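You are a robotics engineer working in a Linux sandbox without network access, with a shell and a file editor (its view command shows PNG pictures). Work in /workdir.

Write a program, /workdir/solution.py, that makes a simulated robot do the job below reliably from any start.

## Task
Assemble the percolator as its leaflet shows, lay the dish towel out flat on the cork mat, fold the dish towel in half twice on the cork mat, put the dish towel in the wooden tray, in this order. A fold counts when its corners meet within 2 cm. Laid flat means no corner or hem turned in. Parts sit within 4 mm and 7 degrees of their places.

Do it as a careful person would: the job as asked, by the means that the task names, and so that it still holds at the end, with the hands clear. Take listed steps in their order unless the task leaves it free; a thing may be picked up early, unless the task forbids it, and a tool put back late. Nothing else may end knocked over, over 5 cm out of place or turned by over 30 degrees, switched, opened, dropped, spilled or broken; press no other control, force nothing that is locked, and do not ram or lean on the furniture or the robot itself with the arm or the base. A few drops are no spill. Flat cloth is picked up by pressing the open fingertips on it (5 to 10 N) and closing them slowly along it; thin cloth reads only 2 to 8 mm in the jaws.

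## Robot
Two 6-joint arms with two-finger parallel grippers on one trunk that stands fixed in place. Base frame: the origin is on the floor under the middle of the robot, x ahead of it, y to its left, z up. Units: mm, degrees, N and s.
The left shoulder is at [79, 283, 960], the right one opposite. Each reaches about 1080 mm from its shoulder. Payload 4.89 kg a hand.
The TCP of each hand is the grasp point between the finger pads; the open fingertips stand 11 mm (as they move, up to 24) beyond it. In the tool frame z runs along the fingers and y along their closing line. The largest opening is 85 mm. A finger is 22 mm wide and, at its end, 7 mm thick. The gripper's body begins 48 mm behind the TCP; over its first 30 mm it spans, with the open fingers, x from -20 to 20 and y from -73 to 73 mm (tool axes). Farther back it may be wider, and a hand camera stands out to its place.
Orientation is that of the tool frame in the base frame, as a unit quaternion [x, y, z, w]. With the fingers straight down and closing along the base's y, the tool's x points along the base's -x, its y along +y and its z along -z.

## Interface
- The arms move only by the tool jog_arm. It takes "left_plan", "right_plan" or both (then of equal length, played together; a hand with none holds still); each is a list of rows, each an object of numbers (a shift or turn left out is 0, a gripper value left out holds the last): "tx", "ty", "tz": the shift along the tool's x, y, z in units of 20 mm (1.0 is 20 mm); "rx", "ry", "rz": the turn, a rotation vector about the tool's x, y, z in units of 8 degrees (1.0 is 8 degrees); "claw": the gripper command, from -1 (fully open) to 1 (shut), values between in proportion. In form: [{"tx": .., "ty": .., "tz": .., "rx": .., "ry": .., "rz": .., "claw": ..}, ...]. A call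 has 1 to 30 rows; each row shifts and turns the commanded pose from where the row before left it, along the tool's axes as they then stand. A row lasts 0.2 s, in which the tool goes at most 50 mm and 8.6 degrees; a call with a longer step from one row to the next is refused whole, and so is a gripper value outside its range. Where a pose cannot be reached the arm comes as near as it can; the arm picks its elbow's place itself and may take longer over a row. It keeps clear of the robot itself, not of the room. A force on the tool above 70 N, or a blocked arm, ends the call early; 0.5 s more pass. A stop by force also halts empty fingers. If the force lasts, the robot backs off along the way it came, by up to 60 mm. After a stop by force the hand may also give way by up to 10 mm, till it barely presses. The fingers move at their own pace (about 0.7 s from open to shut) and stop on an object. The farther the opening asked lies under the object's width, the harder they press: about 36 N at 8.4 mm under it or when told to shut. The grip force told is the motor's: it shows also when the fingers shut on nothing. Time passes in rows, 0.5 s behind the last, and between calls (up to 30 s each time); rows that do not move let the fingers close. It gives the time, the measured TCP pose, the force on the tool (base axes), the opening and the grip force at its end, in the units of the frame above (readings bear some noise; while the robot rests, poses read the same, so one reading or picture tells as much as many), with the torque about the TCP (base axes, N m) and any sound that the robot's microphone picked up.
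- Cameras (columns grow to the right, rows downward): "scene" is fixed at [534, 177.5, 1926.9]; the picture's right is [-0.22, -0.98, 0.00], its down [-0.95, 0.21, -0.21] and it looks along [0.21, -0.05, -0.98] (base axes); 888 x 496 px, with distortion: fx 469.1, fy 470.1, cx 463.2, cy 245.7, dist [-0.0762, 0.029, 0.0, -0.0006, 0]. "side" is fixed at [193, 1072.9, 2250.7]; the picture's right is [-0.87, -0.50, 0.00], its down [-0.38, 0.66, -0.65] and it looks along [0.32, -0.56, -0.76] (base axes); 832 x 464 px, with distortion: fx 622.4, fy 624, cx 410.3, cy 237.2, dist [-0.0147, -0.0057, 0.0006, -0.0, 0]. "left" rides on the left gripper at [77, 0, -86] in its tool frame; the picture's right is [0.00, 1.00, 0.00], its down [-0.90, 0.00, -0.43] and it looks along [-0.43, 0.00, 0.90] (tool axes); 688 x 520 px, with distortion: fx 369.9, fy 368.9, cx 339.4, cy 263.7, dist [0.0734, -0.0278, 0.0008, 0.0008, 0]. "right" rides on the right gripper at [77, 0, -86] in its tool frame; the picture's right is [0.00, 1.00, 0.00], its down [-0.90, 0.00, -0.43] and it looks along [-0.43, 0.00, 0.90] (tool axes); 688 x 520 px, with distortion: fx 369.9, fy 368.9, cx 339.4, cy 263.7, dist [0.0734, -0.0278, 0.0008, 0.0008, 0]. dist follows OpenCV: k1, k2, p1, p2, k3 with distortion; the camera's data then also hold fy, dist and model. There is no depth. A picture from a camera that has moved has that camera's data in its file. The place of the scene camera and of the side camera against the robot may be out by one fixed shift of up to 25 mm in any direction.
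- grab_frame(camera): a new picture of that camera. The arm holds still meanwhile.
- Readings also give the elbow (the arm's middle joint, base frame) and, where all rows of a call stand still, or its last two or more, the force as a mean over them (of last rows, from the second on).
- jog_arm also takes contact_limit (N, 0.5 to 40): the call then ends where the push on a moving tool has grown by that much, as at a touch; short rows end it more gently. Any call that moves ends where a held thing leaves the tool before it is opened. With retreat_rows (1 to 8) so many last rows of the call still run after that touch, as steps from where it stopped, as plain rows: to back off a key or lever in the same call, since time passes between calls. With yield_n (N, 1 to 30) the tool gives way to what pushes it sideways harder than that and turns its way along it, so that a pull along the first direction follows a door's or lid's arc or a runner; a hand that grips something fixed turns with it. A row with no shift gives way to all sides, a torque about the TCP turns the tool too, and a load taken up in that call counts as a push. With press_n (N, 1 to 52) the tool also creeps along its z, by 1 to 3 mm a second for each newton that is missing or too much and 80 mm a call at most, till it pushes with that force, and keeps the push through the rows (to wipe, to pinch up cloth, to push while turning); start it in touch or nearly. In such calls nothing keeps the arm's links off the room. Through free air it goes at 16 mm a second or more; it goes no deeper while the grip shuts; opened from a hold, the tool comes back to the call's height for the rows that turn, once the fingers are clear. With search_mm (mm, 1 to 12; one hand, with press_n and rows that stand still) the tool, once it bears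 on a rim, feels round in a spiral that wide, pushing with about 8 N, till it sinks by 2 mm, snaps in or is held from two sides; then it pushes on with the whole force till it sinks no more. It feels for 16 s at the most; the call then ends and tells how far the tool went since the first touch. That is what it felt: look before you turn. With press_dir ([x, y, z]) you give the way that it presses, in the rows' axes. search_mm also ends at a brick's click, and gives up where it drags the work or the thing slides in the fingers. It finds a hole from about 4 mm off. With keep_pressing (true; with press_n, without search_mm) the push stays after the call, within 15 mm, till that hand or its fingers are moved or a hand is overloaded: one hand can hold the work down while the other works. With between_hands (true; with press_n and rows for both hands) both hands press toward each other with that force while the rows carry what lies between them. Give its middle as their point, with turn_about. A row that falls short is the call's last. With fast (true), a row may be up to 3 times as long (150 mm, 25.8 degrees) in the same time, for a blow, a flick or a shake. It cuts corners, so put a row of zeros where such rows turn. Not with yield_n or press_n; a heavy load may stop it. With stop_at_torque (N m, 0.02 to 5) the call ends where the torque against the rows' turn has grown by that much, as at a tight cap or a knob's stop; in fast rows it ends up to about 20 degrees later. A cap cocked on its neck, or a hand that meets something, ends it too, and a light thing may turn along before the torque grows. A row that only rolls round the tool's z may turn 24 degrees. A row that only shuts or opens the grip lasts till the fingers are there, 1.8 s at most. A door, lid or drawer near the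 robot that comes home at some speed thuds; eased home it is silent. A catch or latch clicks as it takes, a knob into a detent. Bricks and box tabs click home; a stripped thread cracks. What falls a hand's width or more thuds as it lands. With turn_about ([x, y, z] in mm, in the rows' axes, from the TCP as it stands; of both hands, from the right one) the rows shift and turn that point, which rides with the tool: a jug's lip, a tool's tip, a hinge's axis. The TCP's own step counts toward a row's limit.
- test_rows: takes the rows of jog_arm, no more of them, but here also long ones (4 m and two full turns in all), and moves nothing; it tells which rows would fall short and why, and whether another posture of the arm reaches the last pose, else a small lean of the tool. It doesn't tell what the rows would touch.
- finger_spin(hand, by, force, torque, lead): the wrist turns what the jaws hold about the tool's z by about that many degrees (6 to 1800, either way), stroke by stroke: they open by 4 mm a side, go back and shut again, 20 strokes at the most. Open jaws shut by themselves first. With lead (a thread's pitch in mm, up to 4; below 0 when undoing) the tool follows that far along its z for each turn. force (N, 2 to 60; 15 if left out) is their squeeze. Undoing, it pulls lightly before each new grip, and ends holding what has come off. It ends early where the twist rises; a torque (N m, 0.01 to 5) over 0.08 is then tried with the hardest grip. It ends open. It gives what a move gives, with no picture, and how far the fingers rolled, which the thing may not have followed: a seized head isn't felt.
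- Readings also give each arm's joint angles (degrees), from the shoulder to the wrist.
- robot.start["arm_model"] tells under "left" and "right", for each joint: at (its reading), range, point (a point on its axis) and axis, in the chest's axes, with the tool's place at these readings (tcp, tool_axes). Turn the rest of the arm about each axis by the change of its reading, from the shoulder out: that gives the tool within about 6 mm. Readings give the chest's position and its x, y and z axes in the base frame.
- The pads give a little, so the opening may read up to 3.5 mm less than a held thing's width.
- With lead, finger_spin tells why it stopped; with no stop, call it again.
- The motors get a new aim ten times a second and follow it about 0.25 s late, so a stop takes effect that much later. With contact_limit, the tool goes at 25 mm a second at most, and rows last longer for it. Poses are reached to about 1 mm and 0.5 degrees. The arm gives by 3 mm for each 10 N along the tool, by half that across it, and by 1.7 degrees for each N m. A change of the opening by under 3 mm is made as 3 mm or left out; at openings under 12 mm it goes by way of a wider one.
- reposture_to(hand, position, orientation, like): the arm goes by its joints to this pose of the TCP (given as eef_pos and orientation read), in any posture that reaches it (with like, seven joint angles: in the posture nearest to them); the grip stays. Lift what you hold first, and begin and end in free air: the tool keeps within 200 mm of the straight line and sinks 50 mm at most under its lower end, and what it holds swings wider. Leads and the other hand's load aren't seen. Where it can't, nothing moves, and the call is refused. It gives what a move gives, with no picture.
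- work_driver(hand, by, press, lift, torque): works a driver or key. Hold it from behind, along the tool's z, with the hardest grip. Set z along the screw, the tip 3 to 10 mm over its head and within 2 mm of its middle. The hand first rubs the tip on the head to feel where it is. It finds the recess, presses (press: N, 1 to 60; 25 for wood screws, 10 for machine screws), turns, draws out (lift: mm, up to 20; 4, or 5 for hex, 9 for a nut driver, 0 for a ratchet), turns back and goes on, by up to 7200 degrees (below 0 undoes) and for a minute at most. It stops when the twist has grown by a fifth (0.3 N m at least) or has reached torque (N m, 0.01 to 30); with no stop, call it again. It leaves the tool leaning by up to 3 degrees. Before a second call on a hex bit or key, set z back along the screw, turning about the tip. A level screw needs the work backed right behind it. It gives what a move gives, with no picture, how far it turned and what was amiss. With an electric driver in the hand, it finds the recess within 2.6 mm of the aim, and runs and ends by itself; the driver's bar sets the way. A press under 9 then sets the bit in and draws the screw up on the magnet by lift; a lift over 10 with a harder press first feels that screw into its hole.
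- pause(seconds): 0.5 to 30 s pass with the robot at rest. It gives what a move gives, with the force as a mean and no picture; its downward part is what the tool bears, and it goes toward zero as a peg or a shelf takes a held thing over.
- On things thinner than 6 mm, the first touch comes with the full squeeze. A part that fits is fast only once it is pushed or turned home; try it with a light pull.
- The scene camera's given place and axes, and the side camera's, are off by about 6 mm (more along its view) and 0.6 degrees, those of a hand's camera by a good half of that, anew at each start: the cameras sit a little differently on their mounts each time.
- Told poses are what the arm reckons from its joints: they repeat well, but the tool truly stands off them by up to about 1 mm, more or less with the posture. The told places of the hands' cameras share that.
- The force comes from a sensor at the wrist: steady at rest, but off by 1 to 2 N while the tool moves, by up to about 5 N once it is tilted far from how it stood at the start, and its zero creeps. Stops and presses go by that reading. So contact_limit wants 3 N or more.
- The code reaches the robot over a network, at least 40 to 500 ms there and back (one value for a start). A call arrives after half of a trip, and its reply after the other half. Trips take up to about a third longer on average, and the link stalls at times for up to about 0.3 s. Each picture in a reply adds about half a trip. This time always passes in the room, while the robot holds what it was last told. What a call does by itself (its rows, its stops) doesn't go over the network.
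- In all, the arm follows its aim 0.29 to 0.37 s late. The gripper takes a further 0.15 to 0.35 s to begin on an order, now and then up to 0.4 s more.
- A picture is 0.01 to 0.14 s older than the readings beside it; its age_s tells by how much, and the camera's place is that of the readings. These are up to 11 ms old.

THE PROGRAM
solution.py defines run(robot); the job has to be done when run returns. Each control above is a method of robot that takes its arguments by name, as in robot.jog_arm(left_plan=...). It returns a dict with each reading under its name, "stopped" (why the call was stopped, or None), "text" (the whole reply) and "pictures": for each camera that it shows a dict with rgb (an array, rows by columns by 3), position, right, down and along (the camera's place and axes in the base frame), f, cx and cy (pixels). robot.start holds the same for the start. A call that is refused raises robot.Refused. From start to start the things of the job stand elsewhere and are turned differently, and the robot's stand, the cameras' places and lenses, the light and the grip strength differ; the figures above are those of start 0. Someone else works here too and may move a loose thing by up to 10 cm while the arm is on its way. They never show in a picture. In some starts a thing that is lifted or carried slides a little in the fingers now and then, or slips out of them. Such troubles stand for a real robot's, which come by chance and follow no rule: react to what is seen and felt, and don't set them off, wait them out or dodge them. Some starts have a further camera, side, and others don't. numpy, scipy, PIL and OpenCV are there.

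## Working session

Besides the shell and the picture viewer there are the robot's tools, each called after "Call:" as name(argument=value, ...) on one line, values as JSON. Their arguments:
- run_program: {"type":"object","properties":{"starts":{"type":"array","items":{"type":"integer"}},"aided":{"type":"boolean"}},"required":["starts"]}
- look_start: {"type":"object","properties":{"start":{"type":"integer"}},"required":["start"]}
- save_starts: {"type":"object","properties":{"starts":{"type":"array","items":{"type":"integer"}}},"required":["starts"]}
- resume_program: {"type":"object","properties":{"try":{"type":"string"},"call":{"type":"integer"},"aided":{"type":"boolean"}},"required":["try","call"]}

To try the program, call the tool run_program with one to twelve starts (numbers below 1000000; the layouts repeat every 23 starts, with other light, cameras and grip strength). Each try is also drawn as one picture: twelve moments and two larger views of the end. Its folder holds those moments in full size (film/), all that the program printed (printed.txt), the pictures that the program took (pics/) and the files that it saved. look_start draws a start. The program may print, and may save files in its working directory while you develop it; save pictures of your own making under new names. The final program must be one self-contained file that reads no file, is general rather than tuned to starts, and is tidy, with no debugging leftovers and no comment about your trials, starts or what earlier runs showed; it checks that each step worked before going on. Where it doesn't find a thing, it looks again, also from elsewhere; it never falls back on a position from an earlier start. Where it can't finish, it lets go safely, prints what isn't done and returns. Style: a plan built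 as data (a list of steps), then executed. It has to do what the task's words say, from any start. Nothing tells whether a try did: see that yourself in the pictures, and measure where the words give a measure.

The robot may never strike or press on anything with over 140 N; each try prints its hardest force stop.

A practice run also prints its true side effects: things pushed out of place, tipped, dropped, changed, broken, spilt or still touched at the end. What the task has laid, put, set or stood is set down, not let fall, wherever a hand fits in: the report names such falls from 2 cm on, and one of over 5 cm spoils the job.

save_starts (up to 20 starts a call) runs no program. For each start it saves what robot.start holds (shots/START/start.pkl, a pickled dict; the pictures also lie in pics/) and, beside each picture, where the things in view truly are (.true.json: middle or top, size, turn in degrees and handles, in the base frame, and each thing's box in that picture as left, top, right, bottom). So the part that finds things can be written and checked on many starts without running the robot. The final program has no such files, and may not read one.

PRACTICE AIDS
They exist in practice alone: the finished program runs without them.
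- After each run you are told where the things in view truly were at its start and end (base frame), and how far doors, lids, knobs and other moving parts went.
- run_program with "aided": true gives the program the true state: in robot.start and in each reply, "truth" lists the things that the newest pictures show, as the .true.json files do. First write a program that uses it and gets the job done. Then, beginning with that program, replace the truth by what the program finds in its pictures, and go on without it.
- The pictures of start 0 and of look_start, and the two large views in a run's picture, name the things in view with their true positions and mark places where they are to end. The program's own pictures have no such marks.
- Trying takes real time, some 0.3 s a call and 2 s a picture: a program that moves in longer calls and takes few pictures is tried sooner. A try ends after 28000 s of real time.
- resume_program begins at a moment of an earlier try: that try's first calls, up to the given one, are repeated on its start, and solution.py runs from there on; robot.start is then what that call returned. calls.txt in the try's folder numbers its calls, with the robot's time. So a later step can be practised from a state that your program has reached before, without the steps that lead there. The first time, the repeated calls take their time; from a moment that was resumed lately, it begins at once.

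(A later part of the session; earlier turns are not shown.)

```bash
cd /workdir && cat p/50_towel.py
```

```text
# ---------------------------------------------------------------- handling the towel

HANG_HEIGHT = 1500.0
EMPTY_GRIP, JAMMED_GRIP = 0.8, 14.0
PINCH_OPENING = 42.0
OVERHANG, TIP_OVERHANG, PRESS_INSET = 18.0, 22.0, 34.0
FLAP_LENGTH = TOWEL_LENGTH * TOWEL_WIDTH / np.hypot(TOWEL_LENGTH, TOWEL_WIDTH)


def through(pairs):
    """Each hand's way through a list of poses for both hands."""
    return {hand: [poses[hand] for poses in pairs] for hand in SIDE}


class Towel:
    """Spreading, folding and stowing the towel."""

    def __init__(self, arms, table):
        self.arms, self.table = arms, table
        self.spot = self.seen = self.seen_at = None
        self.open_side = self.open_end = None
        self.stalled = False

    @property
    def middle(self):
        """Where the towel is spread: on the mat, toward the side away from the percolator."""
        return self.table.mat.middle + (-35, -45)

    def view(self):
        """The towel from above, sought where it was left and then farther to both sides."""
        if self.seen_at is self.arms.state:
            return self.seen
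        spot = self.middle if self.spot is None else self.spot
        for middle in (spot, self.middle - (0, 300), self.middle + (0, 260)):
            for height in (LOOK_HEIGHT, LOOK_HEIGHT + 130):
                seen = LyingTowel(self.table.overview(middle, height), middle, self.table.mat_z + 2)
                if seen.area and (seen.whole or height > LOOK_HEIGHT):
                    self.seen, self.seen_at, self.spot = seen, self.arms.state, seen.middle
                    note_seen(self.arms, seen)
                    return seen
                middle = seen.middle
        raise Trouble("the towel was not found")

    def expect(self, form):
        seen = self.view()
        if not seen.lies_as(form):
            raise Spoiled(f"the towel does not lie {form.name}")
        return seen

    def holds(self, hand):
        return EMPTY_GRIP < self.arms.opening(hand) < JAMMED_GRIP

    def check_hold(self, hands):
        note_towel(self.arms, "held")
        for hand in hands:
            if not self.holds(hand):
                raise Trouble(f"the {hand} hand has no cloth in its fingers")

    def pinch(self, grips):
        """Pinches up a ridge of flat cloth with each hand at its (place, bearing of the camera).

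        Where reach asks for it, the hands lean alike about their closing lines, so that both fingertips bear.
        """
        def pose(hand, angle):
            place, camera = grips[hand]
            frame = lean(down(camera + 180), 180 + wrap(camera - 180, 180), angle)
            return by_fingertips(at(place, self.table.mat_z + 3.5), frame)

        angle = next((angle for angle in range(0, 25, 2)
                      if all(arm_plane(hand, *pose(hand, angle))[1] <= LONGEST_STRETCH - 2 for hand in grips)), 24)
        poses = {hand: pose(hand, angle) for hand in grips}
        self.arms.move({hand: [(place + 130 * UP, frame), (place + 25 * UP, frame)]
                        for hand, (place, frame) in poses.items()}, opening=PINCH_OPENING)
        self.arms.grip([min(grips, key=lambda hand: poses[hand][0][0])], PINCH_OPENING - 4)
        self.arms.move(poses, pace=15)
        self.arms.pinch(grips)
        self.check_hold(grips)

    def let_go(self):
        """Lowers whatever cloth the hands hold onto the mat, opens them and lifts them clear."""
        for hand in sorted(SIDE, key=lambda hand: -self.arms.place(hand)[2]):
            if self.holds(hand) and self.arms.place(hand)[2] > self.table.mat_z + 70:
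                self.lower(hand)
                self.spot = self.middle
        self.arms.grip(SIDE, 45)
        self.arms.withdraw(self.table.mat_z + 190)

    def lower(self, hand):
        other, side = OTHER[hand], SIDE[hand]
        high = np.clip(self.arms.place(hand)[2], self.table.mat_z + 200, self.table.mat_z + 480)
        aside = at(self.middle + (-60, -side * 330), self.table.mat_z + 330)
        if self.holds(other):
            aside = at(self.middle + (0, -side * 150), self.table.mat_z + 45)
        self.arms.move({hand: [(at(self.middle + (60, side * 110), high), self.held(hand, 50)),
                               (at(self.middle + (0, side * 110), self.table.mat_z + 45), facing(hand))],
                        other: [(at(aside, min(high, aside[2] + 300)), self.held(other, 50)), (aside, facing(other))]})

    # -- from a heap to two corners

    def hang_pose(self, hand):
        place = at([self.middle[0], np.clip(self.table.mat.middle[1], -50, 40)], HANG_HEIGHT)
        return place, self.held(hand, 60, 25)

    @staticmethod
    def held(hand, tilt, inward=0):
        """The frame in which a hand holds hanging cloth: fingers tipped forward and turned inward."""
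        yaw = -SIDE[hand] * inward
        return lean(facing(hand, yaw), yaw + 180, tilt)

    @staticmethod
    def level_view(hand, point, inward, distance):
        frame = ahead(-SIDE[hand] * inward, 65)
        return point - distance * heading(-SIDE[hand] * inward) - frame @ CAMERA_PLACE, frame

    def hang_up(self, hand, first):
        """Raises the held towel, by way of the pose 'first', while the other hand turns to watch it."""
        place, frame = self.hang_pose(hand)
        watcher = OTHER[hand]
        self.arms.move({hand: [first, (place, frame)],
                        watcher: [self.arms.shifted(watcher, 0), self.level_view(watcher, at(place, 1080), 35, 400)]},
                       ramp=6, rest=4)
        self.spot = self.middle
        self.check_hold([hand])

    def lowest_corner(self, hand):
        """Where the hanging towel's lowest corner is, from level views of it."""
        guess, rays = at(self.arms.place(OTHER[hand]), 1080), []
        for inward, distance in ((35, 400), (55, 300), (15, 300), (45, 260), (25, 260)):
            self.arms.move({hand: self.level_view(hand, guess, inward, distance)}, rest=2, opening=FULL_OPENING)
            ray = hanging_tip(self.arms.look(hand), guess)
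            if ray is None:
                continue
            rays.append(ray)
            if len(rays) < 3:
                guess[2] = ray[0][2] + ray[1][2] * gap(guess, ray[0]) / np.hypot(*ray[1][:2])
                guess[2] = np.clip(guess[2], HANG_HEIGHT - 560, HANG_HEIGHT - 200)
                continue
            point, miss = min((meeting_point(some) for some in combinations(rays, 3)), key=lambda found: found[1])
            note("  tip", point, "miss %.1f" % miss, len(rays))
            if miss < 6 and gap(point, guess) < 160:
                return point
        raise Trouble("the hanging towel's lowest corner was not found")

    def take_lowest_corner(self, hand):
        """Grips that corner; gives the distance between the hands."""
        for inward, above, beyond in ((35, 16, -6), (0, 18, 4), (58, 22, 4)):
            frame = ahead(-inward * SIDE[hand], 85)
            place = self.lowest_corner(hand) + above * UP + beyond * frame[:, 2]
            note_towel(self.arms, "hanging")
            self.arms.move({hand: [(place - 110 * frame[:, 2], frame), (place, frame)]}, ramp=2, rest=1)
            self.arms.grip([hand], 0)
            if self.holds(hand):
                return float(np.linalg.norm(self.arms.place("left") - self.arms.place("right")))
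            self.arms.move({hand: self.arms.shifted(hand, -120 * frame[:, 2])}, opening=FULL_OPENING, rest=3)
        raise Trouble("the hanging corner could not be gripped")

    def hand_over(self, taker, span):
        """The taker becomes the upper hand; the other lets go below it."""
        giver, side = OTHER[taker], SIDE[taker]
        line, span = at(self.hang_pose(taker)[0], 1190), min(0.8 * span, 330)
        across = np.array([0.0, side, 0.0])
        self.arms.move({taker: [(line + span / 2 * across, self.held(taker, 70, 30)),
                                (line + 20 * across, self.held(taker, 60, 25))],
                        giver: [(line - span / 2 * across, self.held(giver, 60, 30)),
                                (line + 20 * across - 0.7 * span * (across + UP), self.held(giver, 50, 30))]})
        self.arms.grip([giver], FULL_OPENING)
        self.hang_up(taker, self.arms.shifted(taker, 60 * UP))

    def pick_up(self):
        """Pinches the heap near its end, clear of the tray's walls, and hangs it up; gives the hand."""
        seen = self.view()
        reach = np.linalg.norm(seen.outline - seen.middle, axis=1) - 0.3 * (seen.outline[:, 0] - seen.middle[0])
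        edge = seen.outline[np.argmax(reach)]
        inward = unit(seen.grid.xy[seen.mask & (np.linalg.norm(seen.grid.xy - edge, axis=2) < 90)].mean(axis=0) - edge)
        places = seen.grid.xy[(seen.depth > min(14, 0.7 * seen.depth.max()))]
        unsafe = (np.abs(self.table.tray.beyond(places) + 4) < 50) | (places[:, 0] < self.table.front + 35)
        place = places[np.argmin(np.linalg.norm(places - edge - 54 * inward, axis=1) + 1000 * unsafe)]
        hand, frame = "left" if place[1] > 60 else "right", down(wrap(angle_of(inward), 180))
        aside = at(self.middle + (-150, -SIDE[hand] * 380), self.table.mat_z + 300)
        self.arms.move({OTHER[hand]: (aside, ahead(SIDE[hand] * 30, 40)),
                        hand: (at(place, self.table.mat_z + 150), frame)}, opening=54)
        self.arms.move({hand: (at(place, self.table.mat_z + 60), frame)})
        self.arms.move({hand: (at(place, self.table.mat_z + 10), frame)}, contact=4)
        self.arms.pinch([hand])
        self.check_hold([hand])
        self.hang_up(hand, self.arms.shifted(hand, 130 * UP))
        return hand

    def open_out(self):
        """Gets hold of two opposite corners; gives the distance between the hands."""
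        upper = self.pick_up()
        for turn_over in range(4):
            span = self.take_lowest_corner(OTHER[upper])
            note("  span", round(span))
            if turn_over > 0 and span > TOWEL_LENGTH:
                return span
            upper = OTHER[upper]
            self.hand_over(upper, span)
        raise Trouble("no two opposite corners were caught")

    # -- from two corners to flat

    def holding_line(self, x, y, height, span, tilt, cornered=()):
        """Both hands' poses, span apart about y, with the fingertips at this height over the mat.

        A hand that holds a corner caught hanging leans inward, so that the cloth leaves its fingers downward.
        """
        return {hand: by_fingertips(np.array([x, y + side * span / 2, self.table.mat_z + height]),
                                    lean(self.held(hand, tilt), -90 * side, 22 * (hand in cornered)))
                for hand, side in SIDE.items()}

    def draw_over_edge(self, lift, y, span, end, height, cornered=()):
        """Takes the towel through the poses 'lift', lets it hang before the table and draws it onto the mat.

        The table's edge keeps the trailing corners from tucking under.
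        """
        front = self.table.front
        lines = [self.holding_line(x, y, z, span, tilt, cornered) for x, z, tilt in (
            (front - 35, TOWEL_WIDTH + 25, 15), (front - 35, 130, 5), (front + 60, 55, -10),
            (end - 45, height + 10, -12), (end, height, -12))]
        self.arms.move(through(lift + lines[:1]), pace=36, ramp=4, rest=3)
        self.spot = self.middle
        note_towel(self.arms, "hung")
        self.arms.move(through(lines[1:]), pace=32, ramp=2)
        self.check_hold(SIDE)

    def lay_in_flaps(self, span):
        """Lays the towel down by its diagonal, so that its two flaps point to the robot."""
        line, y = self.hang_pose("left")[0], self.table.mat.middle[1] - 40
        apart = {hand: (np.array([line[0], line[1] + side * 170, 1250 if self.arms.place(hand)[2] > 1300 else 1120]),
                        self.held(hand, 62, 15)) for hand, side in SIDE.items()}
        level = self.holding_line(self.table.front + 110, y, 400, span + 12, 35, SIDE)
        self.draw_over_edge([apart, level], y, span + 12, self.table.front + FLAP_LENGTH + 22, 38, SIDE)

    def take_flap_corner(self):
        """One hand lets go, slides the upper flap's corner over the table's edge and grips it; gives that hand."""
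        z = self.table.mat_z + 2
        crease = at((self.arms.place("left") + self.arms.place("right")) / 2, z)
        hand = upper_flap(self.arms.look("scene"), crease)
        keeper, guess = OTHER[hand], crease[:2] + (-FLAP_LENGTH, 85 * SIDE[hand])
        self.arms.grip([hand], 35)
        self.arms.move({hand: self.arms.shifted(hand, 130 * UP)})
        self.arms.move({hand: viewpoint(at(guess + (50, 0), z), facing(hand), 330)}, rest=2, opening=FULL_OPENING)
        seen = LyingTowel([self.arms.look(hand)], guess + (50, 0), z, (150, 200))
        note_towel(self.arms, "flaps"); note("  flap", hand, guess, self.arms.place(keeper), [(t.place, round(t.angle), round(gap(t.place, self.arms.place(keeper)))) for t in (seen.tips() if seen.area else []) if gap(t.place, guess) < 130])
        tips = [tip for tip in (seen.tips() if seen.area else []) if gap(tip.place, guess) < 100 and tip.angle < 120
                and TOWEL_LENGTH - 70 < gap(tip.place, self.arms.place(keeper)) < TOWEL_LENGTH + 5]
        if not tips:
            raise Trouble("no corner of a flap lies free")
        tip = min(tips, key=lambda tip: gap(tip.place, guess) + tip.angle / 2)
        shift, inward = np.array([self.table.front - TIP_OVERHANG - tip.place[0], 0]), heading(tip.inward)[:2]
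        press = tip.place + (TIP_OVERHANG + PRESS_INSET - OVERHANG + 1) * inward / max(inward[0], 0.8)
        self.arms.move({keeper: self.arms.shifted(keeper, at(shift, -8))})
        self.slide({hand: [(press, facing(hand)), (press + shift, facing(hand))]})
        note_towel(self.arms, "slid")
        self.scoop_up({hand: tip.place[1] + 15 * inward[1]})
        return hand

    def raised(self, hand):
        """The pose that lifts cloth just gripped at the table's edge."""
        return by_fingertips(np.array([self.table.front, self.arms.place(hand)[1], self.table.mat_z + 130]),
                             self.held(hand, 50))

    def lay_by_hem(self, lift, span, cornered=()):
        """Draws the towel onto the mat by the long hem that the hands hold, and lets it go."""
        end = self.middle[0] + TOWEL_WIDTH / 2 - OVERHANG - 5
        self.draw_over_edge(lift, self.middle[1], span, end, 18, cornered)
        self.release(heading(0), 9)

    def unfold_flaps(self):
        """Lifts the upper flap's long hem high, so that the lower flap falls open, and lays the towel down."""
        hand = self.take_flap_corner()
        keeper, span = OTHER[hand], TOWEL_LENGTH - 34
        lift = [{hand: self.raised(hand), keeper: self.arms.shifted(keeper, np.array([-30, 0, 100]))},
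                self.holding_line(self.table.front + 50, self.middle[1], 480, span, 25, [keeper]),
                self.holding_line(self.table.front - 35, self.middle[1], 470, span, 15, [keeper])]
< truncated lines 280-288 >
...OUGHLY_FLAT) and abs(seen.rectangle().bearing) > 55:
            return seen.ends(near=True)
        return seen.near_hem()

    def turn_over(self):
        """Takes the near hem by its faces and spreads the towel again, the other side up."""
        corners = self.open_hem()
        if corners is None:
            raise Trouble("the towel's near hem does not lie open")
        ys = self.take_near_edge(corners, 16)
        self.scoop_up(ys)
        self.lay_by_hem([{hand: self.raised(hand) for hand in SIDE}], ys["left"] - ys["right"])

    def spread(self, attempt):
        """Works the towel flat: by two opposite corners, then by one long hem, then by the other.

        The cloth lies a little askew, which shifts the layers of the first fold along its crease. The side
        up for which the second fold takes this shift back (1) is liked best; on the other (-1) a curled corner
        does least harm.
        """
        if self.stalled or self.open_hem() is None:
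            self.stalled = False
            self.lay_in_flaps(self.open_out())
            self.unfold_flaps()
        for form, side_up in ((FLAT, 1), (FLAT, 1), (FLAT, 0), (FLAT, 0), (NEARLY_FLAT, -1), (NEARLY_FLAT, 0)):
            self.turn_over()
            seen = self.view()
            skew = SIDE[self.leading_hand(seen)] * seen.middle_line()[1]
            note("  skew", round(skew, 2))
            if seen.lies_as(form) and self.table.mat.beyond(seen.outline).max() < 0 and side_up * skew >= 0:
                return
        self.stalled = True
        raise Trouble("the towel would not lie flat")

    # -- taking an edge by its faces

    def slide(self, ways, opening=0.0, force=7):
        """Presses the fingertips on the cloth and slides it; each way is a list of (place, frame)."""
        def poses(way, height):
            return [by_fingertips(at(place, self.table.mat_z + height), frame, opening) for place, frame in way]

        self.arms.move({hand: poses(way[:1], 110) + poses(way[:1], 35) for hand, way in ways.items()}, opening=opening)
        self.arms.move({hand: poses(way[:1], 6) for hand, way in ways.items()}, pace=15)
        self.arms.move({hand: poses(way[1:], 6) for hand, way in ways.items()}, pace=12, press=force, rest=1)
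        self.arms.move({hand: self.arms.shifted(hand, 60 * UP) for hand in ways})

    def draw_in(self):
        """Draws cloth that hangs over the table's front edge back onto the top, by its far corners."""
        for _ in range(2):
            seen = self.view()
            if seen.outline[:, 0].min() < self.table.front:
                places = seen.grid.xy[seen.depth > 22]
                corners = {hand: places[np.argmax(places @ (1, 2 * side))] for hand, side in SIDE.items()}
                note("  draw in", corners)
                self.slide({hand: [(place, facing(hand)), (place + (38, 0), facing(hand))]
                            for hand, place in corners.items()})

    def splayed(self, hand, tilt, splay):
        """The frame for an edge that runs along y, the wrist set outward by splay."""
        return lean(self.held(hand, 90, splay), 0, 90 - tilt)

    def above_edge(self, hand, y, splay):
        """The pose from which a hand goes down before the table's front edge."""
        return by_fingertips(np.array([self.table.front - 41, y, self.table.mat_z + 73]), self.splayed(hand, 45, splay))

    @staticmethod
    def flattest(hand, way):
        """way(tilt) for the most level fingers that the wrist's bend allows."""
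        ways = [way(hand, tilt) for tilt in range(80, 49, -2)]
        return next((w for w in ways if max(arm_plane(hand, *pose)[2] for pose in w) < SHARPEST_BEND), ways[-1])

    def grip_faces(self, ys, splay=0):
        """Grips, at these y, the folded cloth that juts over the table's front edge."""
        def way(hand, tilt):
            frame = self.splayed(hand, tilt, splay)
            tips = np.array([self.table.front - 1 - splay / 6, ys[hand], self.table.mat_z - 2])
            return [self.above_edge(hand, ys[hand], splay),
                    by_fingertips(tips - 40 * frame[:, 2], frame), by_fingertips(tips, frame)]

        self.arms.move({hand: self.flattest(hand, way) for hand in ys}, pace=30, opening=64)
        self.arms.grip(ys, 0)
        self.check_hold(ys)

    def scoop_up(self, ys):
        """Grips, at these y, a single layer that hangs over the table's front edge.

        The lower finger draws outward as it rises, so that a drooping corner is not folded under.
        """
        def way(hand, tilt):
            frame = self.held(hand, tilt)
            upward = frame[:, 1] * np.sign(frame[2, 1])
            edge = np.array([self.table.front, ys[hand], self.table.mat_z - MAT_THICKNESS])
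            return [self.above_edge(hand, ys[hand], 0)] + [
                by_fingertips(edge + (x, 0, z) + opening / 2 * upward, frame, opening)
                for x, z, opening in ((-48, -24, 52), (-3, -30, 52), (-3, -20, 52), (-10, -2, 52), (-3, -3, 14))]

        ways = {hand: self.flattest(hand, way) for hand in ys}
        self.arms.move({hand: ways[hand][:3] for hand in ys}, pace=30, opening=52)
        note_towel(self.arms, "under")
        self.arms.move({hand: ways[hand][3:5] for hand in ys}, pace=8)
        note_towel(self.arms, "scooped")
        self.arms.move({hand: ways[hand][5:] for hand in ys}, pace=3.5, closing=14)
        note_towel(self.arms, "closing")
        self.arms.grip(ys, 0)
        self.check_hold(ys)

    def take_near_edge(self, corners, inset):
        """Slides the edge between two corners over the table's front and grips it near both ends."""
        along = unit(corners["left"] - corners["right"])
        inward = np.array([along[1], -along[0]])
        middle, half = (corners["left"] + corners["right"]) / 2, gap(*corners.values()) / 2 - inset
        goal = np.array([self.table.front - OVERHANG, middle[1]])
        self.slide({hand: [(middle + side * half * along + PRESS_INSET * inward, facing(hand, angle_of(inward))),
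                           (goal + (PRESS_INSET, side * (half + 1)), facing(hand))] for hand, side in SIDE.items()})
        self.spot = self.spot + goal - middle
        note_towel(self.arms, "slid")
        return {hand: middle[1] + side * half for hand, side in SIDE.items()}

    def release(self, way, drop=-5):
        """Opens the fingers on an edge just laid down and strokes it flat along the way, sinking by drop."""
        note_towel(self.arms, "laid")
        self.arms.move({hand: self.arms.shifted(hand, 3 * UP) for hand in SIDE}, opening=18, rest=3)
        self.arms.move({hand: [self.arms.shifted(hand, 30 * way - (drop + 3) * UP), self.arms.shifted(hand, 38 * way + 80 * UP)]
                        for hand in SIDE}, pace=25)

    # -- folding

    @staticmethod
    def leading_hand(seen):
        """The hand that reaches the flat towel's far hem; the first crease is carried toward its side."""
        return "left" if seen.middle[1] > 0 else "right"

    def fold_once(self, attempt):
        """Lifts the towel along its middle line, so that it hangs in half, and lays it down."""
        seen = self.expect(NEARLY_FLAT)
        shape, far, crease = seen.rectangle(), self.leading_hand(seen), seen.middle_line()[0]
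        way, span = heading(90 * SIDE[far]), shape.width - 50
        middle, hanging = at(shape.middle, self.table.mat_z), shape.length / 2 - 8

        def pair(point, bearing, tilt=0, reach=span + 1):
            frame = lean(down(bearing), angle_of(way), tilt)
            return {hand: by_fingertips(point + (1 if hand == far else -1) * reach / 2 * heading(bearing), frame) for hand in SIDE}

        self.arms.move(through([pair(middle + (-30, 0, 200), -45 * -SIDE[far], 0, span + 70),
                                pair(middle + (-30, 0, 160), crease, 0, span + 20)]), opening=PINCH_OPENING)
        self.pinch({hand: (shape.middle + (1 if hand == far else -1) * span / 2 * heading(crease)[:2], crease + 180)
                    for hand in SIDE})
        self.spot = np.array([self.table.mat.middle[0] - MAT_SIZE[0] / 2 + TOWEL_WIDTH / 2 + 10, 55 * SIDE[far]])
        self.open_side = -SIDE[far]
        end = at(self.spot, self.table.mat_z + 8) + (shape.length / 4 - PINCH_OPENING / 2) * way
        stations = [end - back * way + height * UP for back, height in (
            (hanging + 66, hanging + 4), (hanging + 48, hanging - 15), (hanging - 10, hanging - 27), (30, 26), (0, 0))]
        top = hanging + 22
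        self.arms.move(through([pair(middle + (-12, 0, 0.55 * top), crease), pair(middle + (-20, 0, top), crease, 10),
                                pair(stations[0] + 8 * UP, 0, 30)]), pace=30, ramp=3, rest=2)
        self.check_hold(SIDE)
        self.arms.move(through([pair(station, 0, tilt) for station, tilt in zip(stations, (30, 30, 30, 30, 35))]), pace=30, ramp=2)
        note_towel(self.arms, "laid")
        self.arms.move({hand: self.arms.shifted(hand, 5 * UP) for hand in SIDE}, opening=24, rest=2)
        self.arms.move({hand: [self.arms.shifted(hand, 25 * way + 10 * UP), self.arms.shifted(hand, 40 * way + 90 * UP)]
                        for hand in SIDE})
        self.arms.move(through([pair(at(self.spot + (-30, 0), self.table.mat_z + 230), 45 * SIDE[far], 0, span + 70)]))
        self.expect(HALVED)

    def fold_again(self, attempt):
        """Takes the near edge by its faces and carries it over onto the far one."""
        inset, depth, splay = 22, OVERHANG - 3, 9
        self.draw_in()
        ys = self.take_near_edge(self.expect(ROUGHLY_HALVED).ends(near=True), inset)
        goals = self.view().ends(near=False)
        self.arms.move({hand: self.above_edge(hand, ys[hand], splay) for hand in SIDE}, pace=30, rest=1)
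        before = self.arms.look("scene")
        self.grip_faces(ys, splay)
        after = self.arms.look("scene")
        for hand, side in SIDE.items():
            goals[hand] += drift(before, after, at(goals[hand] - (55, 40 * side), self.table.mat_z))
        along = unit(goals["left"] - goals["right"])
        onward = np.array([along[1], -along[0], 0])
        goal = (goals["left"] + goals["right"]) / 2 - depth * onward[:2] + 5 * self.open_side * along
        half, ways = (ys["left"] - ys["right"]) / 2, {}
        for hand, side in SIDE.items():
            start = np.array([self.table.front - 2, ys[hand], self.table.mat_z])
            end = at(goal + side * half * along, self.table.mat_z + 9)
            ways[hand] = [by_fingertips(start + part * (end - start) + height * UP, self.splayed(hand, tilt, splay))
                          for part, height, tilt in zip((.12, .3, .5, .72, .9, 1), (45, 90, 118, 95, 50, 0), (55, 30, 5, -12, -12, -12))]
        self.arms.move(ways, pace=22, ramp=2)
        self.release(onward)
        self.spot = (goals["left"] + goals["right"]) / 2 - (TOWEL_WIDTH / 4, 0)
        self.open_end = 90.0 * self.open_side
        self.expect(QUARTERED)

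    # -- into the tray

    def bundle(self):
        """The folded towel's outline; the bearing of its open end is kept up to date."""
        shape = self.expect(QUARTERED).rectangle()
        self.open_end += wrap(shape.bearing - self.open_end, 180)
        return shape

    def draw_open_end(self, shape, x):
        """Draws the bundle by its open end, in a curve, till that end faces the robot at this x; gives its y."""
        outward, bend = heading(self.open_end)[:2], wrap(180 - self.open_end)
        start = shape.middle + (shape.length / 2 - PRESS_INSET) * outward
        goal = np.array([x + PRESS_INSET, shape.middle[1] + (shape.length / 2 + abs(bend) / 2) * outward[1]])
        pull = start + gap(start, goal) * 0.4 * outward, goal + (gap(start, goal) * 0.4, 0)
        way = []
        for part in np.linspace(0, 1, 6):
            weights = [(1 - part) ** 3, 3 * (1 - part) ** 2 * part, 3 * (1 - part) * part ** 2, part ** 3]
            way.append((weights @ np.array([start, *pull, goal]), down(-bend * (1 - min(1, 1.25 * part)))))
        self.arms.move({"left": (at(self.middle + (-170, 440), self.table.mat_z + 300), facing("left"))})
        self.slide({"right": way}, FULL_OPENING)
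        self.spot, self.open_end = goal + (shape.length / 2 - PRESS_INSET, 0), self.open_end + 0.6 * bend
        note_towel(self.arms, "slid")
        return goal[1]

    def lay_in_tray(self, y, length, offset):
        """Carries the bundle by the end held at this y and trails it into the tray.

        A short drag with the fingers nearly level evens out the layers, which fan out when they are bent.
        """
        floor, free = self.table.mat_z - MAT_THICKNESS + TRAY_FLOOR, length - OVERHANG + 2
        edge, far = np.array([self.table.front, y, floor]), at(self.table.tray.middle + (length / 2, offset), floor)
        swung = far - (0, 0.5 * offset, 0)
        way = [by_fingertips(place + (x, 0, z), self.held("right", tilt)) for place, x, z, tilt in (
            (edge, 40, 120, 55), (edge, 150, free + 63, 30), (swung, 2, free + 63, 25), (swung, 2, free + 5, 25),
            (swung, -18, free - 22, 25), (far, 18 - free, 54, 68), (far, 14 - free, 35, 50), (far, 11 - free, 14, 30))]
        self.arms.move({"right": way[:2]}, pace=28, ramp=3, rest=1)
        self.check_hold(["right"])
        self.spot = self.table.tray.middle
        self.arms.move({"right": way[2]}, pace=28, ramp=4, rest=3)
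        self.check_hold(["right"])
        self.arms.move({"right": way[3:6]}, pace=22, ramp=2, rest=1)
        note_towel(self.arms, "level")
        self.arms.move({"right": way[6:]}, pace=15, ramp=2)
        self.check_hold(["right"])
        self.arms.move({"right": self.arms.shifted("right", 3 * UP)}, opening=18, rest=3)
        self.arms.move({"right": [self.arms.shifted("right", np.array(shift)) for shift in ([-22, 0, 14], [-30, 0, 120])]},
                       pace=20)

    def stow(self, attempt):
        """Turns the bundle's open end to the robot, takes all four layers there and lays it in the tray."""
        tray, shape = self.table.tray, self.bundle()
        if tray.beyond(self.seen.outline).min() < 5:
            raise Spoiled("the towel has fallen on the tray")
        if abs(wrap(180 - self.open_end)) > 25:
            self.draw_open_end(shape, self.table.front + 40)
            shape = self.bundle()
        offset = 30 * self.open_side
        y = self.draw_open_end(shape, self.table.front - OVERHANG) + offset
        self.grip_faces({"right": y})
        self.lay_in_tray(y, shape.length, offset)
        self.arms.move({"right": (at(tray.middle + (-10, 20), LOOK_HEIGHT - 30), facing("right"))},
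                       rest=2, opening=FULL_OPENING)
        seen = LyingTowel([self.arms.look("right")], tray.middle, self.table.mat_z + 9, (190, 160), on_wood=True)
        if seen.area: note_seen(self.arms, seen)
        if not (seen.area and seen.lies_as(STOWED) and tray.beyond(seen.outline).max() < -5):
            raise Spoiled("the towel does not lie folded inside the tray")
```

```bash
cd /workdir && cat p/20_towel_sight.py; cat ed.py; cat mk.sh; cat x/s1.py
```

```text
@dataclass
class Rectangle:
    """Something oblong that lies level; length is measured along the bearing."""
    middle: np.ndarray
    bearing: float
    length: float
    width: float

    def beyond(self, points):
        """How far points lie outside the edges (negative inside)."""
        offsets = np.asarray(points, float)[..., :2] - self.middle[:2]
        return np.maximum(np.abs(offsets @ heading(self.bearing)[:2]) - self.length / 2,
                          np.abs(offsets @ heading(self.bearing + 90)[:2]) - self.width / 2)

    def corners(self):
        along, across = heading(self.bearing)[:2] * self.length / 2, heading(self.bearing + 90)[:2] * self.width / 2
        return self.middle[:2] + np.array([along + across, across - along, -along - across, along - across])


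# ---------------------------------------------------------------- seeing the towel

TOWEL_LENGTH, TOWEL_WIDTH = 414.0, 293.0


def largest_patch(mask):
    count, labels, stats, _ = cv2.connectedComponentsWithStats(mask.astype(np.uint8))
    if count < 2:
        return np.zeros(mask.shape, bool)
    return labels == 1 + np.argmax(stats[1:, cv2.CC_STAT_AREA])


def border(mask):
    """The outer border of a mask's one patch, as (row, column) pairs."""
    lines, _ = cv2.findContours(mask.astype(np.uint8), cv2.RETR_EXTERNAL, cv2.CHAIN_APPROX_NONE)
    return max(lines, key=len)[:, 0, ::-1]


def weave(view, grid):
    """The stripes at each place as complex numbers: their strength, at four times their bearing."""
    slope = sum(part * ndimage.gaussian_filter(view.red, 1.5 / grid.step, order=order)
                for part, order in ((1, (1, 0)), (1j, (0, 1))))
    return np.abs(slope) ** 2 * np.exp(4j * np.angle(slope))


@dataclass
class Tip:
    """A jutting corner of the outline: its place, the bearing that halves it and its angle."""
    place: np.ndarray
    inward: float
    angle: float


@dataclass(frozen=True)
class Form:
    """The outline of the towel in one state: its size, and how far sides and corners may be off."""
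    name: str
    lengths: tuple
    widths: tuple
    stray: float
    bluntness: float


FLAT = Form("flat", (406, 422), (287, 301), 6, 6.5)
NEARLY_FLAT = Form("flat", (404, 424), (286, 303), 7, 12)
ROUGHLY_FLAT = Form("flat", (402, 424), (284, 303), 10, 20)
HALVED = Form("folded in half", (288, 304.5), (200, 214), 7, 9)
ROUGHLY_HALVED = Form("folded in half", (282, 318), (196, 217), 18, 18)
QUARTERED = Form("folded in four", (197, 221), (139, 160), 10, 16)
STOWED = Form("folded in four", (184, 221), (132, 160), 12, 18)


class LyingTowel:
    """The towel as the hand cameras see it from above; its area is 0 if they do not."""

    def __init__(self, shots, middle, z, half=(290, 400), on_wood=False):
        self.grid = grid = Grid(middle, *half, 1.0)
        view = mosaic(shots, grid, z)
        red = cv2.morphologyEx((view.seen & (view.red > 0.4)).astype(np.uint8), cv2.MORPH_OPEN, grid.disc(1))
        if on_wood:
            cloth = cv2.morphologyEx(red, cv2.MORPH_CLOSE, grid.disc(12))
        else:
            cloth = view.seen & (view.red > -0.3) & ((view.yellow < -0.2) | (view.red > 0.45))
            cloth &= cv2.dilate(red, grid.disc(13)) > 0
        cloth = cv2.morphologyEx(cloth.astype(np.uint8), cv2.MORPH_OPEN, grid.disc(1))
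        self.mask = ndimage.binary_fill_holes(largest_patch(cloth))
        self.area, self.middle = float(self.mask.sum()), middle
        if self.area < 4000:
            self.area = 0.0
            return
        self.outline = grid.place(border(self.mask))
        self.middle = grid.xy[self.mask].mean(axis=0)
        self.depth = ndimage.distance_transform_edt(self.mask)
        self.whole = bool(view.seen[cv2.dilate(self.mask.astype(np.uint8), grid.disc(4)) > 0].all())
        self.weave = np.angle(ndimage.gaussian_filter(weave(view, grid) * (self.depth > 5), 12))

    def depth_at(self, points):
        """How far inside the outline these points lie (0 outside)."""
        return self.grid.read(self.depth, points)

    def tips(self):
        line, count = self.outline, len(self.outline)
        back, ahead_of = (np.roll(line, shift, axis=0) - line for shift in (28, -28))
        back, ahead_of = (np.arctan2(v[:, 1], v[:, 0]) for v in (back, ahead_of))
        opening = np.abs(wrap(np.degrees(ahead_of - back)))
        halving = np.degrees(np.angle(np.exp(1j * back) + np.exp(1j * ahead_of)))
        sharpest = ndimage.minimum_filter1d(opening + 1e-6 * np.arange(count), 41, mode="wrap")
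        found = np.nonzero((opening + 1e-6 * np.arange(count) == sharpest) & (opening < 140))[0]
        return [Tip(line[k], halving[k], opening[k]) for k in found
                if self.depth_at([line[k] + 10 * heading(halving[k])[:2]])[0] > 0.5]

    def near_hem(self):
        """Both ends of a long hem that faces the robot and lies open, with the stripes along it; else None."""
        def merit(left, right):
            bearing = angle_of(left.place - right.place)
            if (not TOWEL_LENGTH - 28 < gap(left.place, right.place) < TOWEL_LENGTH + 18
                    or abs(bearing - 90) > 35 or max(left.angle, right.angle) > 135):
                return 0.0
            line = np.linspace(left.place, right.place, 24)[3:-3]
            stripes = np.maximum(np.cos(self.weave - 4 * np.radians(bearing)), 0) ** 2 * self.mask
            inside, outside = (self.grid.read(stripes, line + depth * heading(bearing - 90)[:2]) for depth in (25, -24))
            return inside.mean() - outside.mean()

        best = max(permutations(self.tips(), 2), key=lambda tips: merit(*tips), default=None)
        note("  near hem", best and (round(merit(*best), 2), [(t.place, round(t.angle)) for t in best]))
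        if best is None or merit(*best) < 0.6:
            return None
        squared = [min(self.corners(), key=partial(gap, tip.place)) for tip in best]
        return {hand: corner if gap(corner, tip.place) < 14 else tip.place
                for hand, corner, tip in zip(SIDE, squared, best)}

    def rectangle(self):
        """The rectangle that fits the outline best, its bearing along the longer sides."""
        middle, size, bearing = cv2.minAreaRect(self.outline.astype(np.float32))
        fit = least_squares(lambda v: Rectangle(v[:2], *v[2:]).beyond(self.outline), [*middle, bearing, *size],
                            loss="soft_l1", f_scale=2)
        bearing, length, width = fit.x[2:] + [0, 1, 1]
        if length < width:
            bearing, length, width = bearing + 90, width, length
        return Rectangle(fit.x[:2], wrap(bearing, 180), length, width)

    def corners(self):
        """Where neighbouring sides meet, each side taken as straight over its last 100 mm."""
        box, found = self.rectangle().corners(), []
        for k, corner in enumerate(box):
            ways = [unit(box[(k + step) % 4] - corner) for step in (1, -1)]
            local = (self.outline - corner) @ np.transpose(ways)
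            offsets = []
            for along, across in (local.T, local.T[::-1]):
                side = (along > 12) & (along < 100) & (across < np.minimum(along, 40))
                offsets.append(np.polyfit(along[side], across[side], 1)[1] if side.sum() > 20 else 0.0)
            found.append(corner + offsets[0] * ways[1] + offsets[1] * ways[0])
        return found

    def ends(self, near):
        """The left and the right one of the two near or the two far corners."""
        pair = sorted(self.corners(), key=lambda corner: corner[0], reverse=not near)[:2]
        return dict(zip(SIDE, sorted(pair, key=lambda corner: -corner[1])))

    def middle_line(self):
        """The bearing from the near side's middle to the far side's, and how far that is from square to them."""
        close, far = self.ends(near=True), self.ends(near=False)
        bearing = angle_of(far["left"] + far["right"] - close["left"] - close["right"])
        return bearing, angle_of(close["left"] + far["left"] - close["right"] - far["right"]) - 90 - bearing

    def bluntness(self):
        """How far the outline stays short of each corner."""
        return [float(np.linalg.norm(self.outline - corner, axis=1).min()) for corner in self.corners()]

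    def lies_as(self, form):
        shape = self.rectangle()
        return (form.lengths[0] < shape.length < form.lengths[1] and form.widths[0] < shape.width < form.widths[1]
                and np.percentile(np.abs(shape.beyond(self.outline)), 97) < form.stray
                and max(self.bluntness()) < form.bluntness)


def upper_flap(shot, crease):
    """Of a towel doubled along its diagonal, the flaps before the crease: the side of the upper one's corner."""
    grid = Grid(crease - (75, 0, 0), 45, 70, 1.5)
    view = Layers(shot, grid, crease[2])
    cloth = cv2.erode((cv2.blur(view.red, (13, 13)) > 0.2).astype(np.uint8), grid.disc(6))
    note("  weave", np.round(np.degrees(np.angle((weave(view, grid) * cloth).sum())) / 4 % 90), cloth.mean().round(2))
    return "left" if (weave(view, grid) * cloth).sum().imag > 0 else "right"


def drift(before, after, place):
    """How far the cloth about a place has moved between two pictures of a fixed camera."""
    grid, reach = Grid(place, 64, 56, 1.0), 18
    first, second = (Layers(shot, grid, place[2]).red for shot in (before, after))
    score = cv2.matchTemplate(second, first[reach:-reach, reach:-reach], cv2.TM_CCOEFF_NORMED)
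    found = peak(score)
    note("  drift", found is not None and found - reach, round(score.max(), 2))
    return np.zeros(2) if found is None or score.max() < 0.7 else (found - reach) * grid.step


def hanging_tip(shot, near):
    """The ray to the lowest point of the towel, which hangs about the upright line through 'near'."""
    red, yellow = tints(cv2.GaussianBlur(shot.rgb, (0, 0), 1.0))
    pale = (shot.free > 0) & (shot.rgb.min(axis=2) > 70) & (np.abs(red - yellow) < 0.2)
    cast_red, cast_yellow = (np.median(t[pale]) if pale.sum() > 2000 else 0.1 for t in (red, yellow))
    red, yellow = red - cast_red, yellow - cast_yellow
    green = cv2.GaussianBlur(shot.rgb[..., 1], (0, 0), 0.7)
    sliver = green < 0.8 * cv2.morphologyEx(green, cv2.MORPH_CLOSE, np.ones((1, 45)))
    sure = largest_patch(cv2.morphologyEx(((shot.free > 0) & (red > 0.3) & (red - yellow > 0.4)).astype(np.uint8),
                                          cv2.MORPH_CLOSE, np.ones((15, 15))))
    cloth = ((red > 0.17) & (red - yellow > 0.15)) | (sliver & (red > 0.02) & (red - yellow > -0.06))
    cloth &= ndimage.distance_transform_edt(~sure) < 120
    cloth = cv2.morphologyEx(((cloth | sure) & (shot.free > 0)).astype(np.uint8), cv2.MORPH_CLOSE, np.ones((5, 5)))
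    cloth = largest_patch(cloth)
    if cloth.sum() < 400:
        return None
    pixels = border(cloth)[:, ::-1]
    place, rays = shot.pose()[0], shot.rays(pixels)
    toward = at(np.asarray(near) - place, 0)
    heights = rays[:, 2] / np.maximum(rays @ unit(toward), 0.1)
    lowest = int(np.argmin(heights))
    column, row = pixels[lowest]
    cut_off = cv2.erode(shot.free, np.ones((9, 9)), borderValue=0)[row, column] == 0
    return None if cut_off else (place, rays[lowest])


def meeting_point(rays):
    """The point nearest to several rays, and its largest distance from one of them."""
    across = [np.eye(3) - np.outer(way, way) for _, way in rays]
    point = np.linalg.solve(sum(across), sum(m @ place for m, (place, _) in zip(across, rays)))
    return point, max(np.linalg.norm(m @ (point - place)) for m, (place, _) in zip(across, rays))
def sub(path, old, new, count=1):
    s=open(path).read(); assert old in s, (path, old[:60]); open(path,'w').write(s.replace(old,new,count))
def between(path, a, b, new):
    s=open(path).read(); i=s.index(a); j=s.index(b,i) if b else len(s); open(path,'w').write(s[:i]+new+s[j:])
H,N,SH,TS,PS,A,TB,P,T,PL=['p/'+f for f in ('00_head.py','01_note.py','10_shot.py','20_towel_sight.py','25_part_sight.py','30_arms.py','40_table.py','45_percolator.py','50_towel.py','60_plan.py')]
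#!/bin/bash
cd /workdir; cat p/*.py $1 > solution.py; python3 -m pyflakes solution.py 2>/dev/null; python3 -c "import ast;ast.parse(open('solution.py').read())"; wc -l solution.py
V.update(towel=1, limit=2300)

def stow_test(self, attempt):
    import fcntl
    with open('/workdir/queue.txt', 'r+') as f:
        fcntl.flock(f, fcntl.LOCK_EX); Q = f.read().split(); f.seek(0); f.truncate(); f.write(' '.join(Q[1:] + Q[:1]))
    tray, shape, arms = self.table.tray, self.bundle(), self.arms
    if abs(wrap(180 - self.open_end)) > 25:
        self.draw_open_end(shape, self.table.front + 40)
        shape = self.bundle()
    s = self.open_side; offset = int(Q[0]) * s
    y = self.draw_open_end(shape, self.table.front - OVERHANG) + offset
    self.grip_faces({"right": y})
    length = shape.length
    floor, free = self.table.mat_z - MAT_THICKNESS + TRAY_FLOOR, length - OVERHANG + 2
    edge, far = np.array([self.table.front, y, floor]), at(tray.middle + (length / 2, offset), floor)
    P = lambda L: [by_fingertips(place + (x, 0, z), self.held("right", tilt)) for place, x, z, tilt in L]
    arms.move({"right": P([(edge, 40, 120, 55), (edge, 150, free + 63, 30)])}, pace=28, ramp=3, rest=1)
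    arms.move({"right": P([(far, -60, free + 63, 30)])}, pace=28, ramp=4, rest=1)
    arms.move({"left": (np.array([660, max(tray.middle[1] + 330, -140), 960]), ahead(-62, 42))}, opening=85)
    variants = [(t, p, w) for t in (25, 4) for p in (0, 1) for w in (0.5, 0)]
    for rnd in range(2):
        RND.shuffle(variants)
        for tilt, taut, swing in variants:
            if _t.time() - note_state.t0 > 2750 or not self.holds("right"): return
            note("VARIANT", int(Q[0]), s, tilt, taut, swing)
            sw = lambda part: far - (0, swing * offset * part, 0)
            if taut:
                way = P([(sw(1), 18, free + 63, tilt), (sw(1), 18, free + 8, tilt), (sw(.95), -8, free - 8, tilt + 3), (sw(.7), -48, free - 32, tilt * .5 + 22),
                         (sw(.4), -108, free - 77, 50), (far, 18 - free, 54, 68)])
            else:
                way = P([(sw(1), 2, free + 63, tilt), (sw(1), 2, free + 5, tilt), (sw(1), -18, free - 22, tilt), (far, 18 - free, 54, 68)])
            arms.move({"right": way[0]}, pace=28, ramp=4, rest=3)
            note_towel(arms, "hang")
            if rnd == 0: arms.look("left")
            arms.move({"right": way[1:]}, pace=22, ramp=2, rest=1)
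            note_towel(arms, "level")
            arms.move({"right": P([(far, 14 - free, 35, 50), (far, 11 - free, 14, 30)])}, pace=15, ramp=2)
            note_towel(arms, "down")
            arms.look("left"); arms.look("scene")
            arms.move({"right": P([(far, 50 - free, 120, 55), (far, -40, free + 63, 30)])}, pace=28, ramp=3)
Towel.stow = stow_test
```

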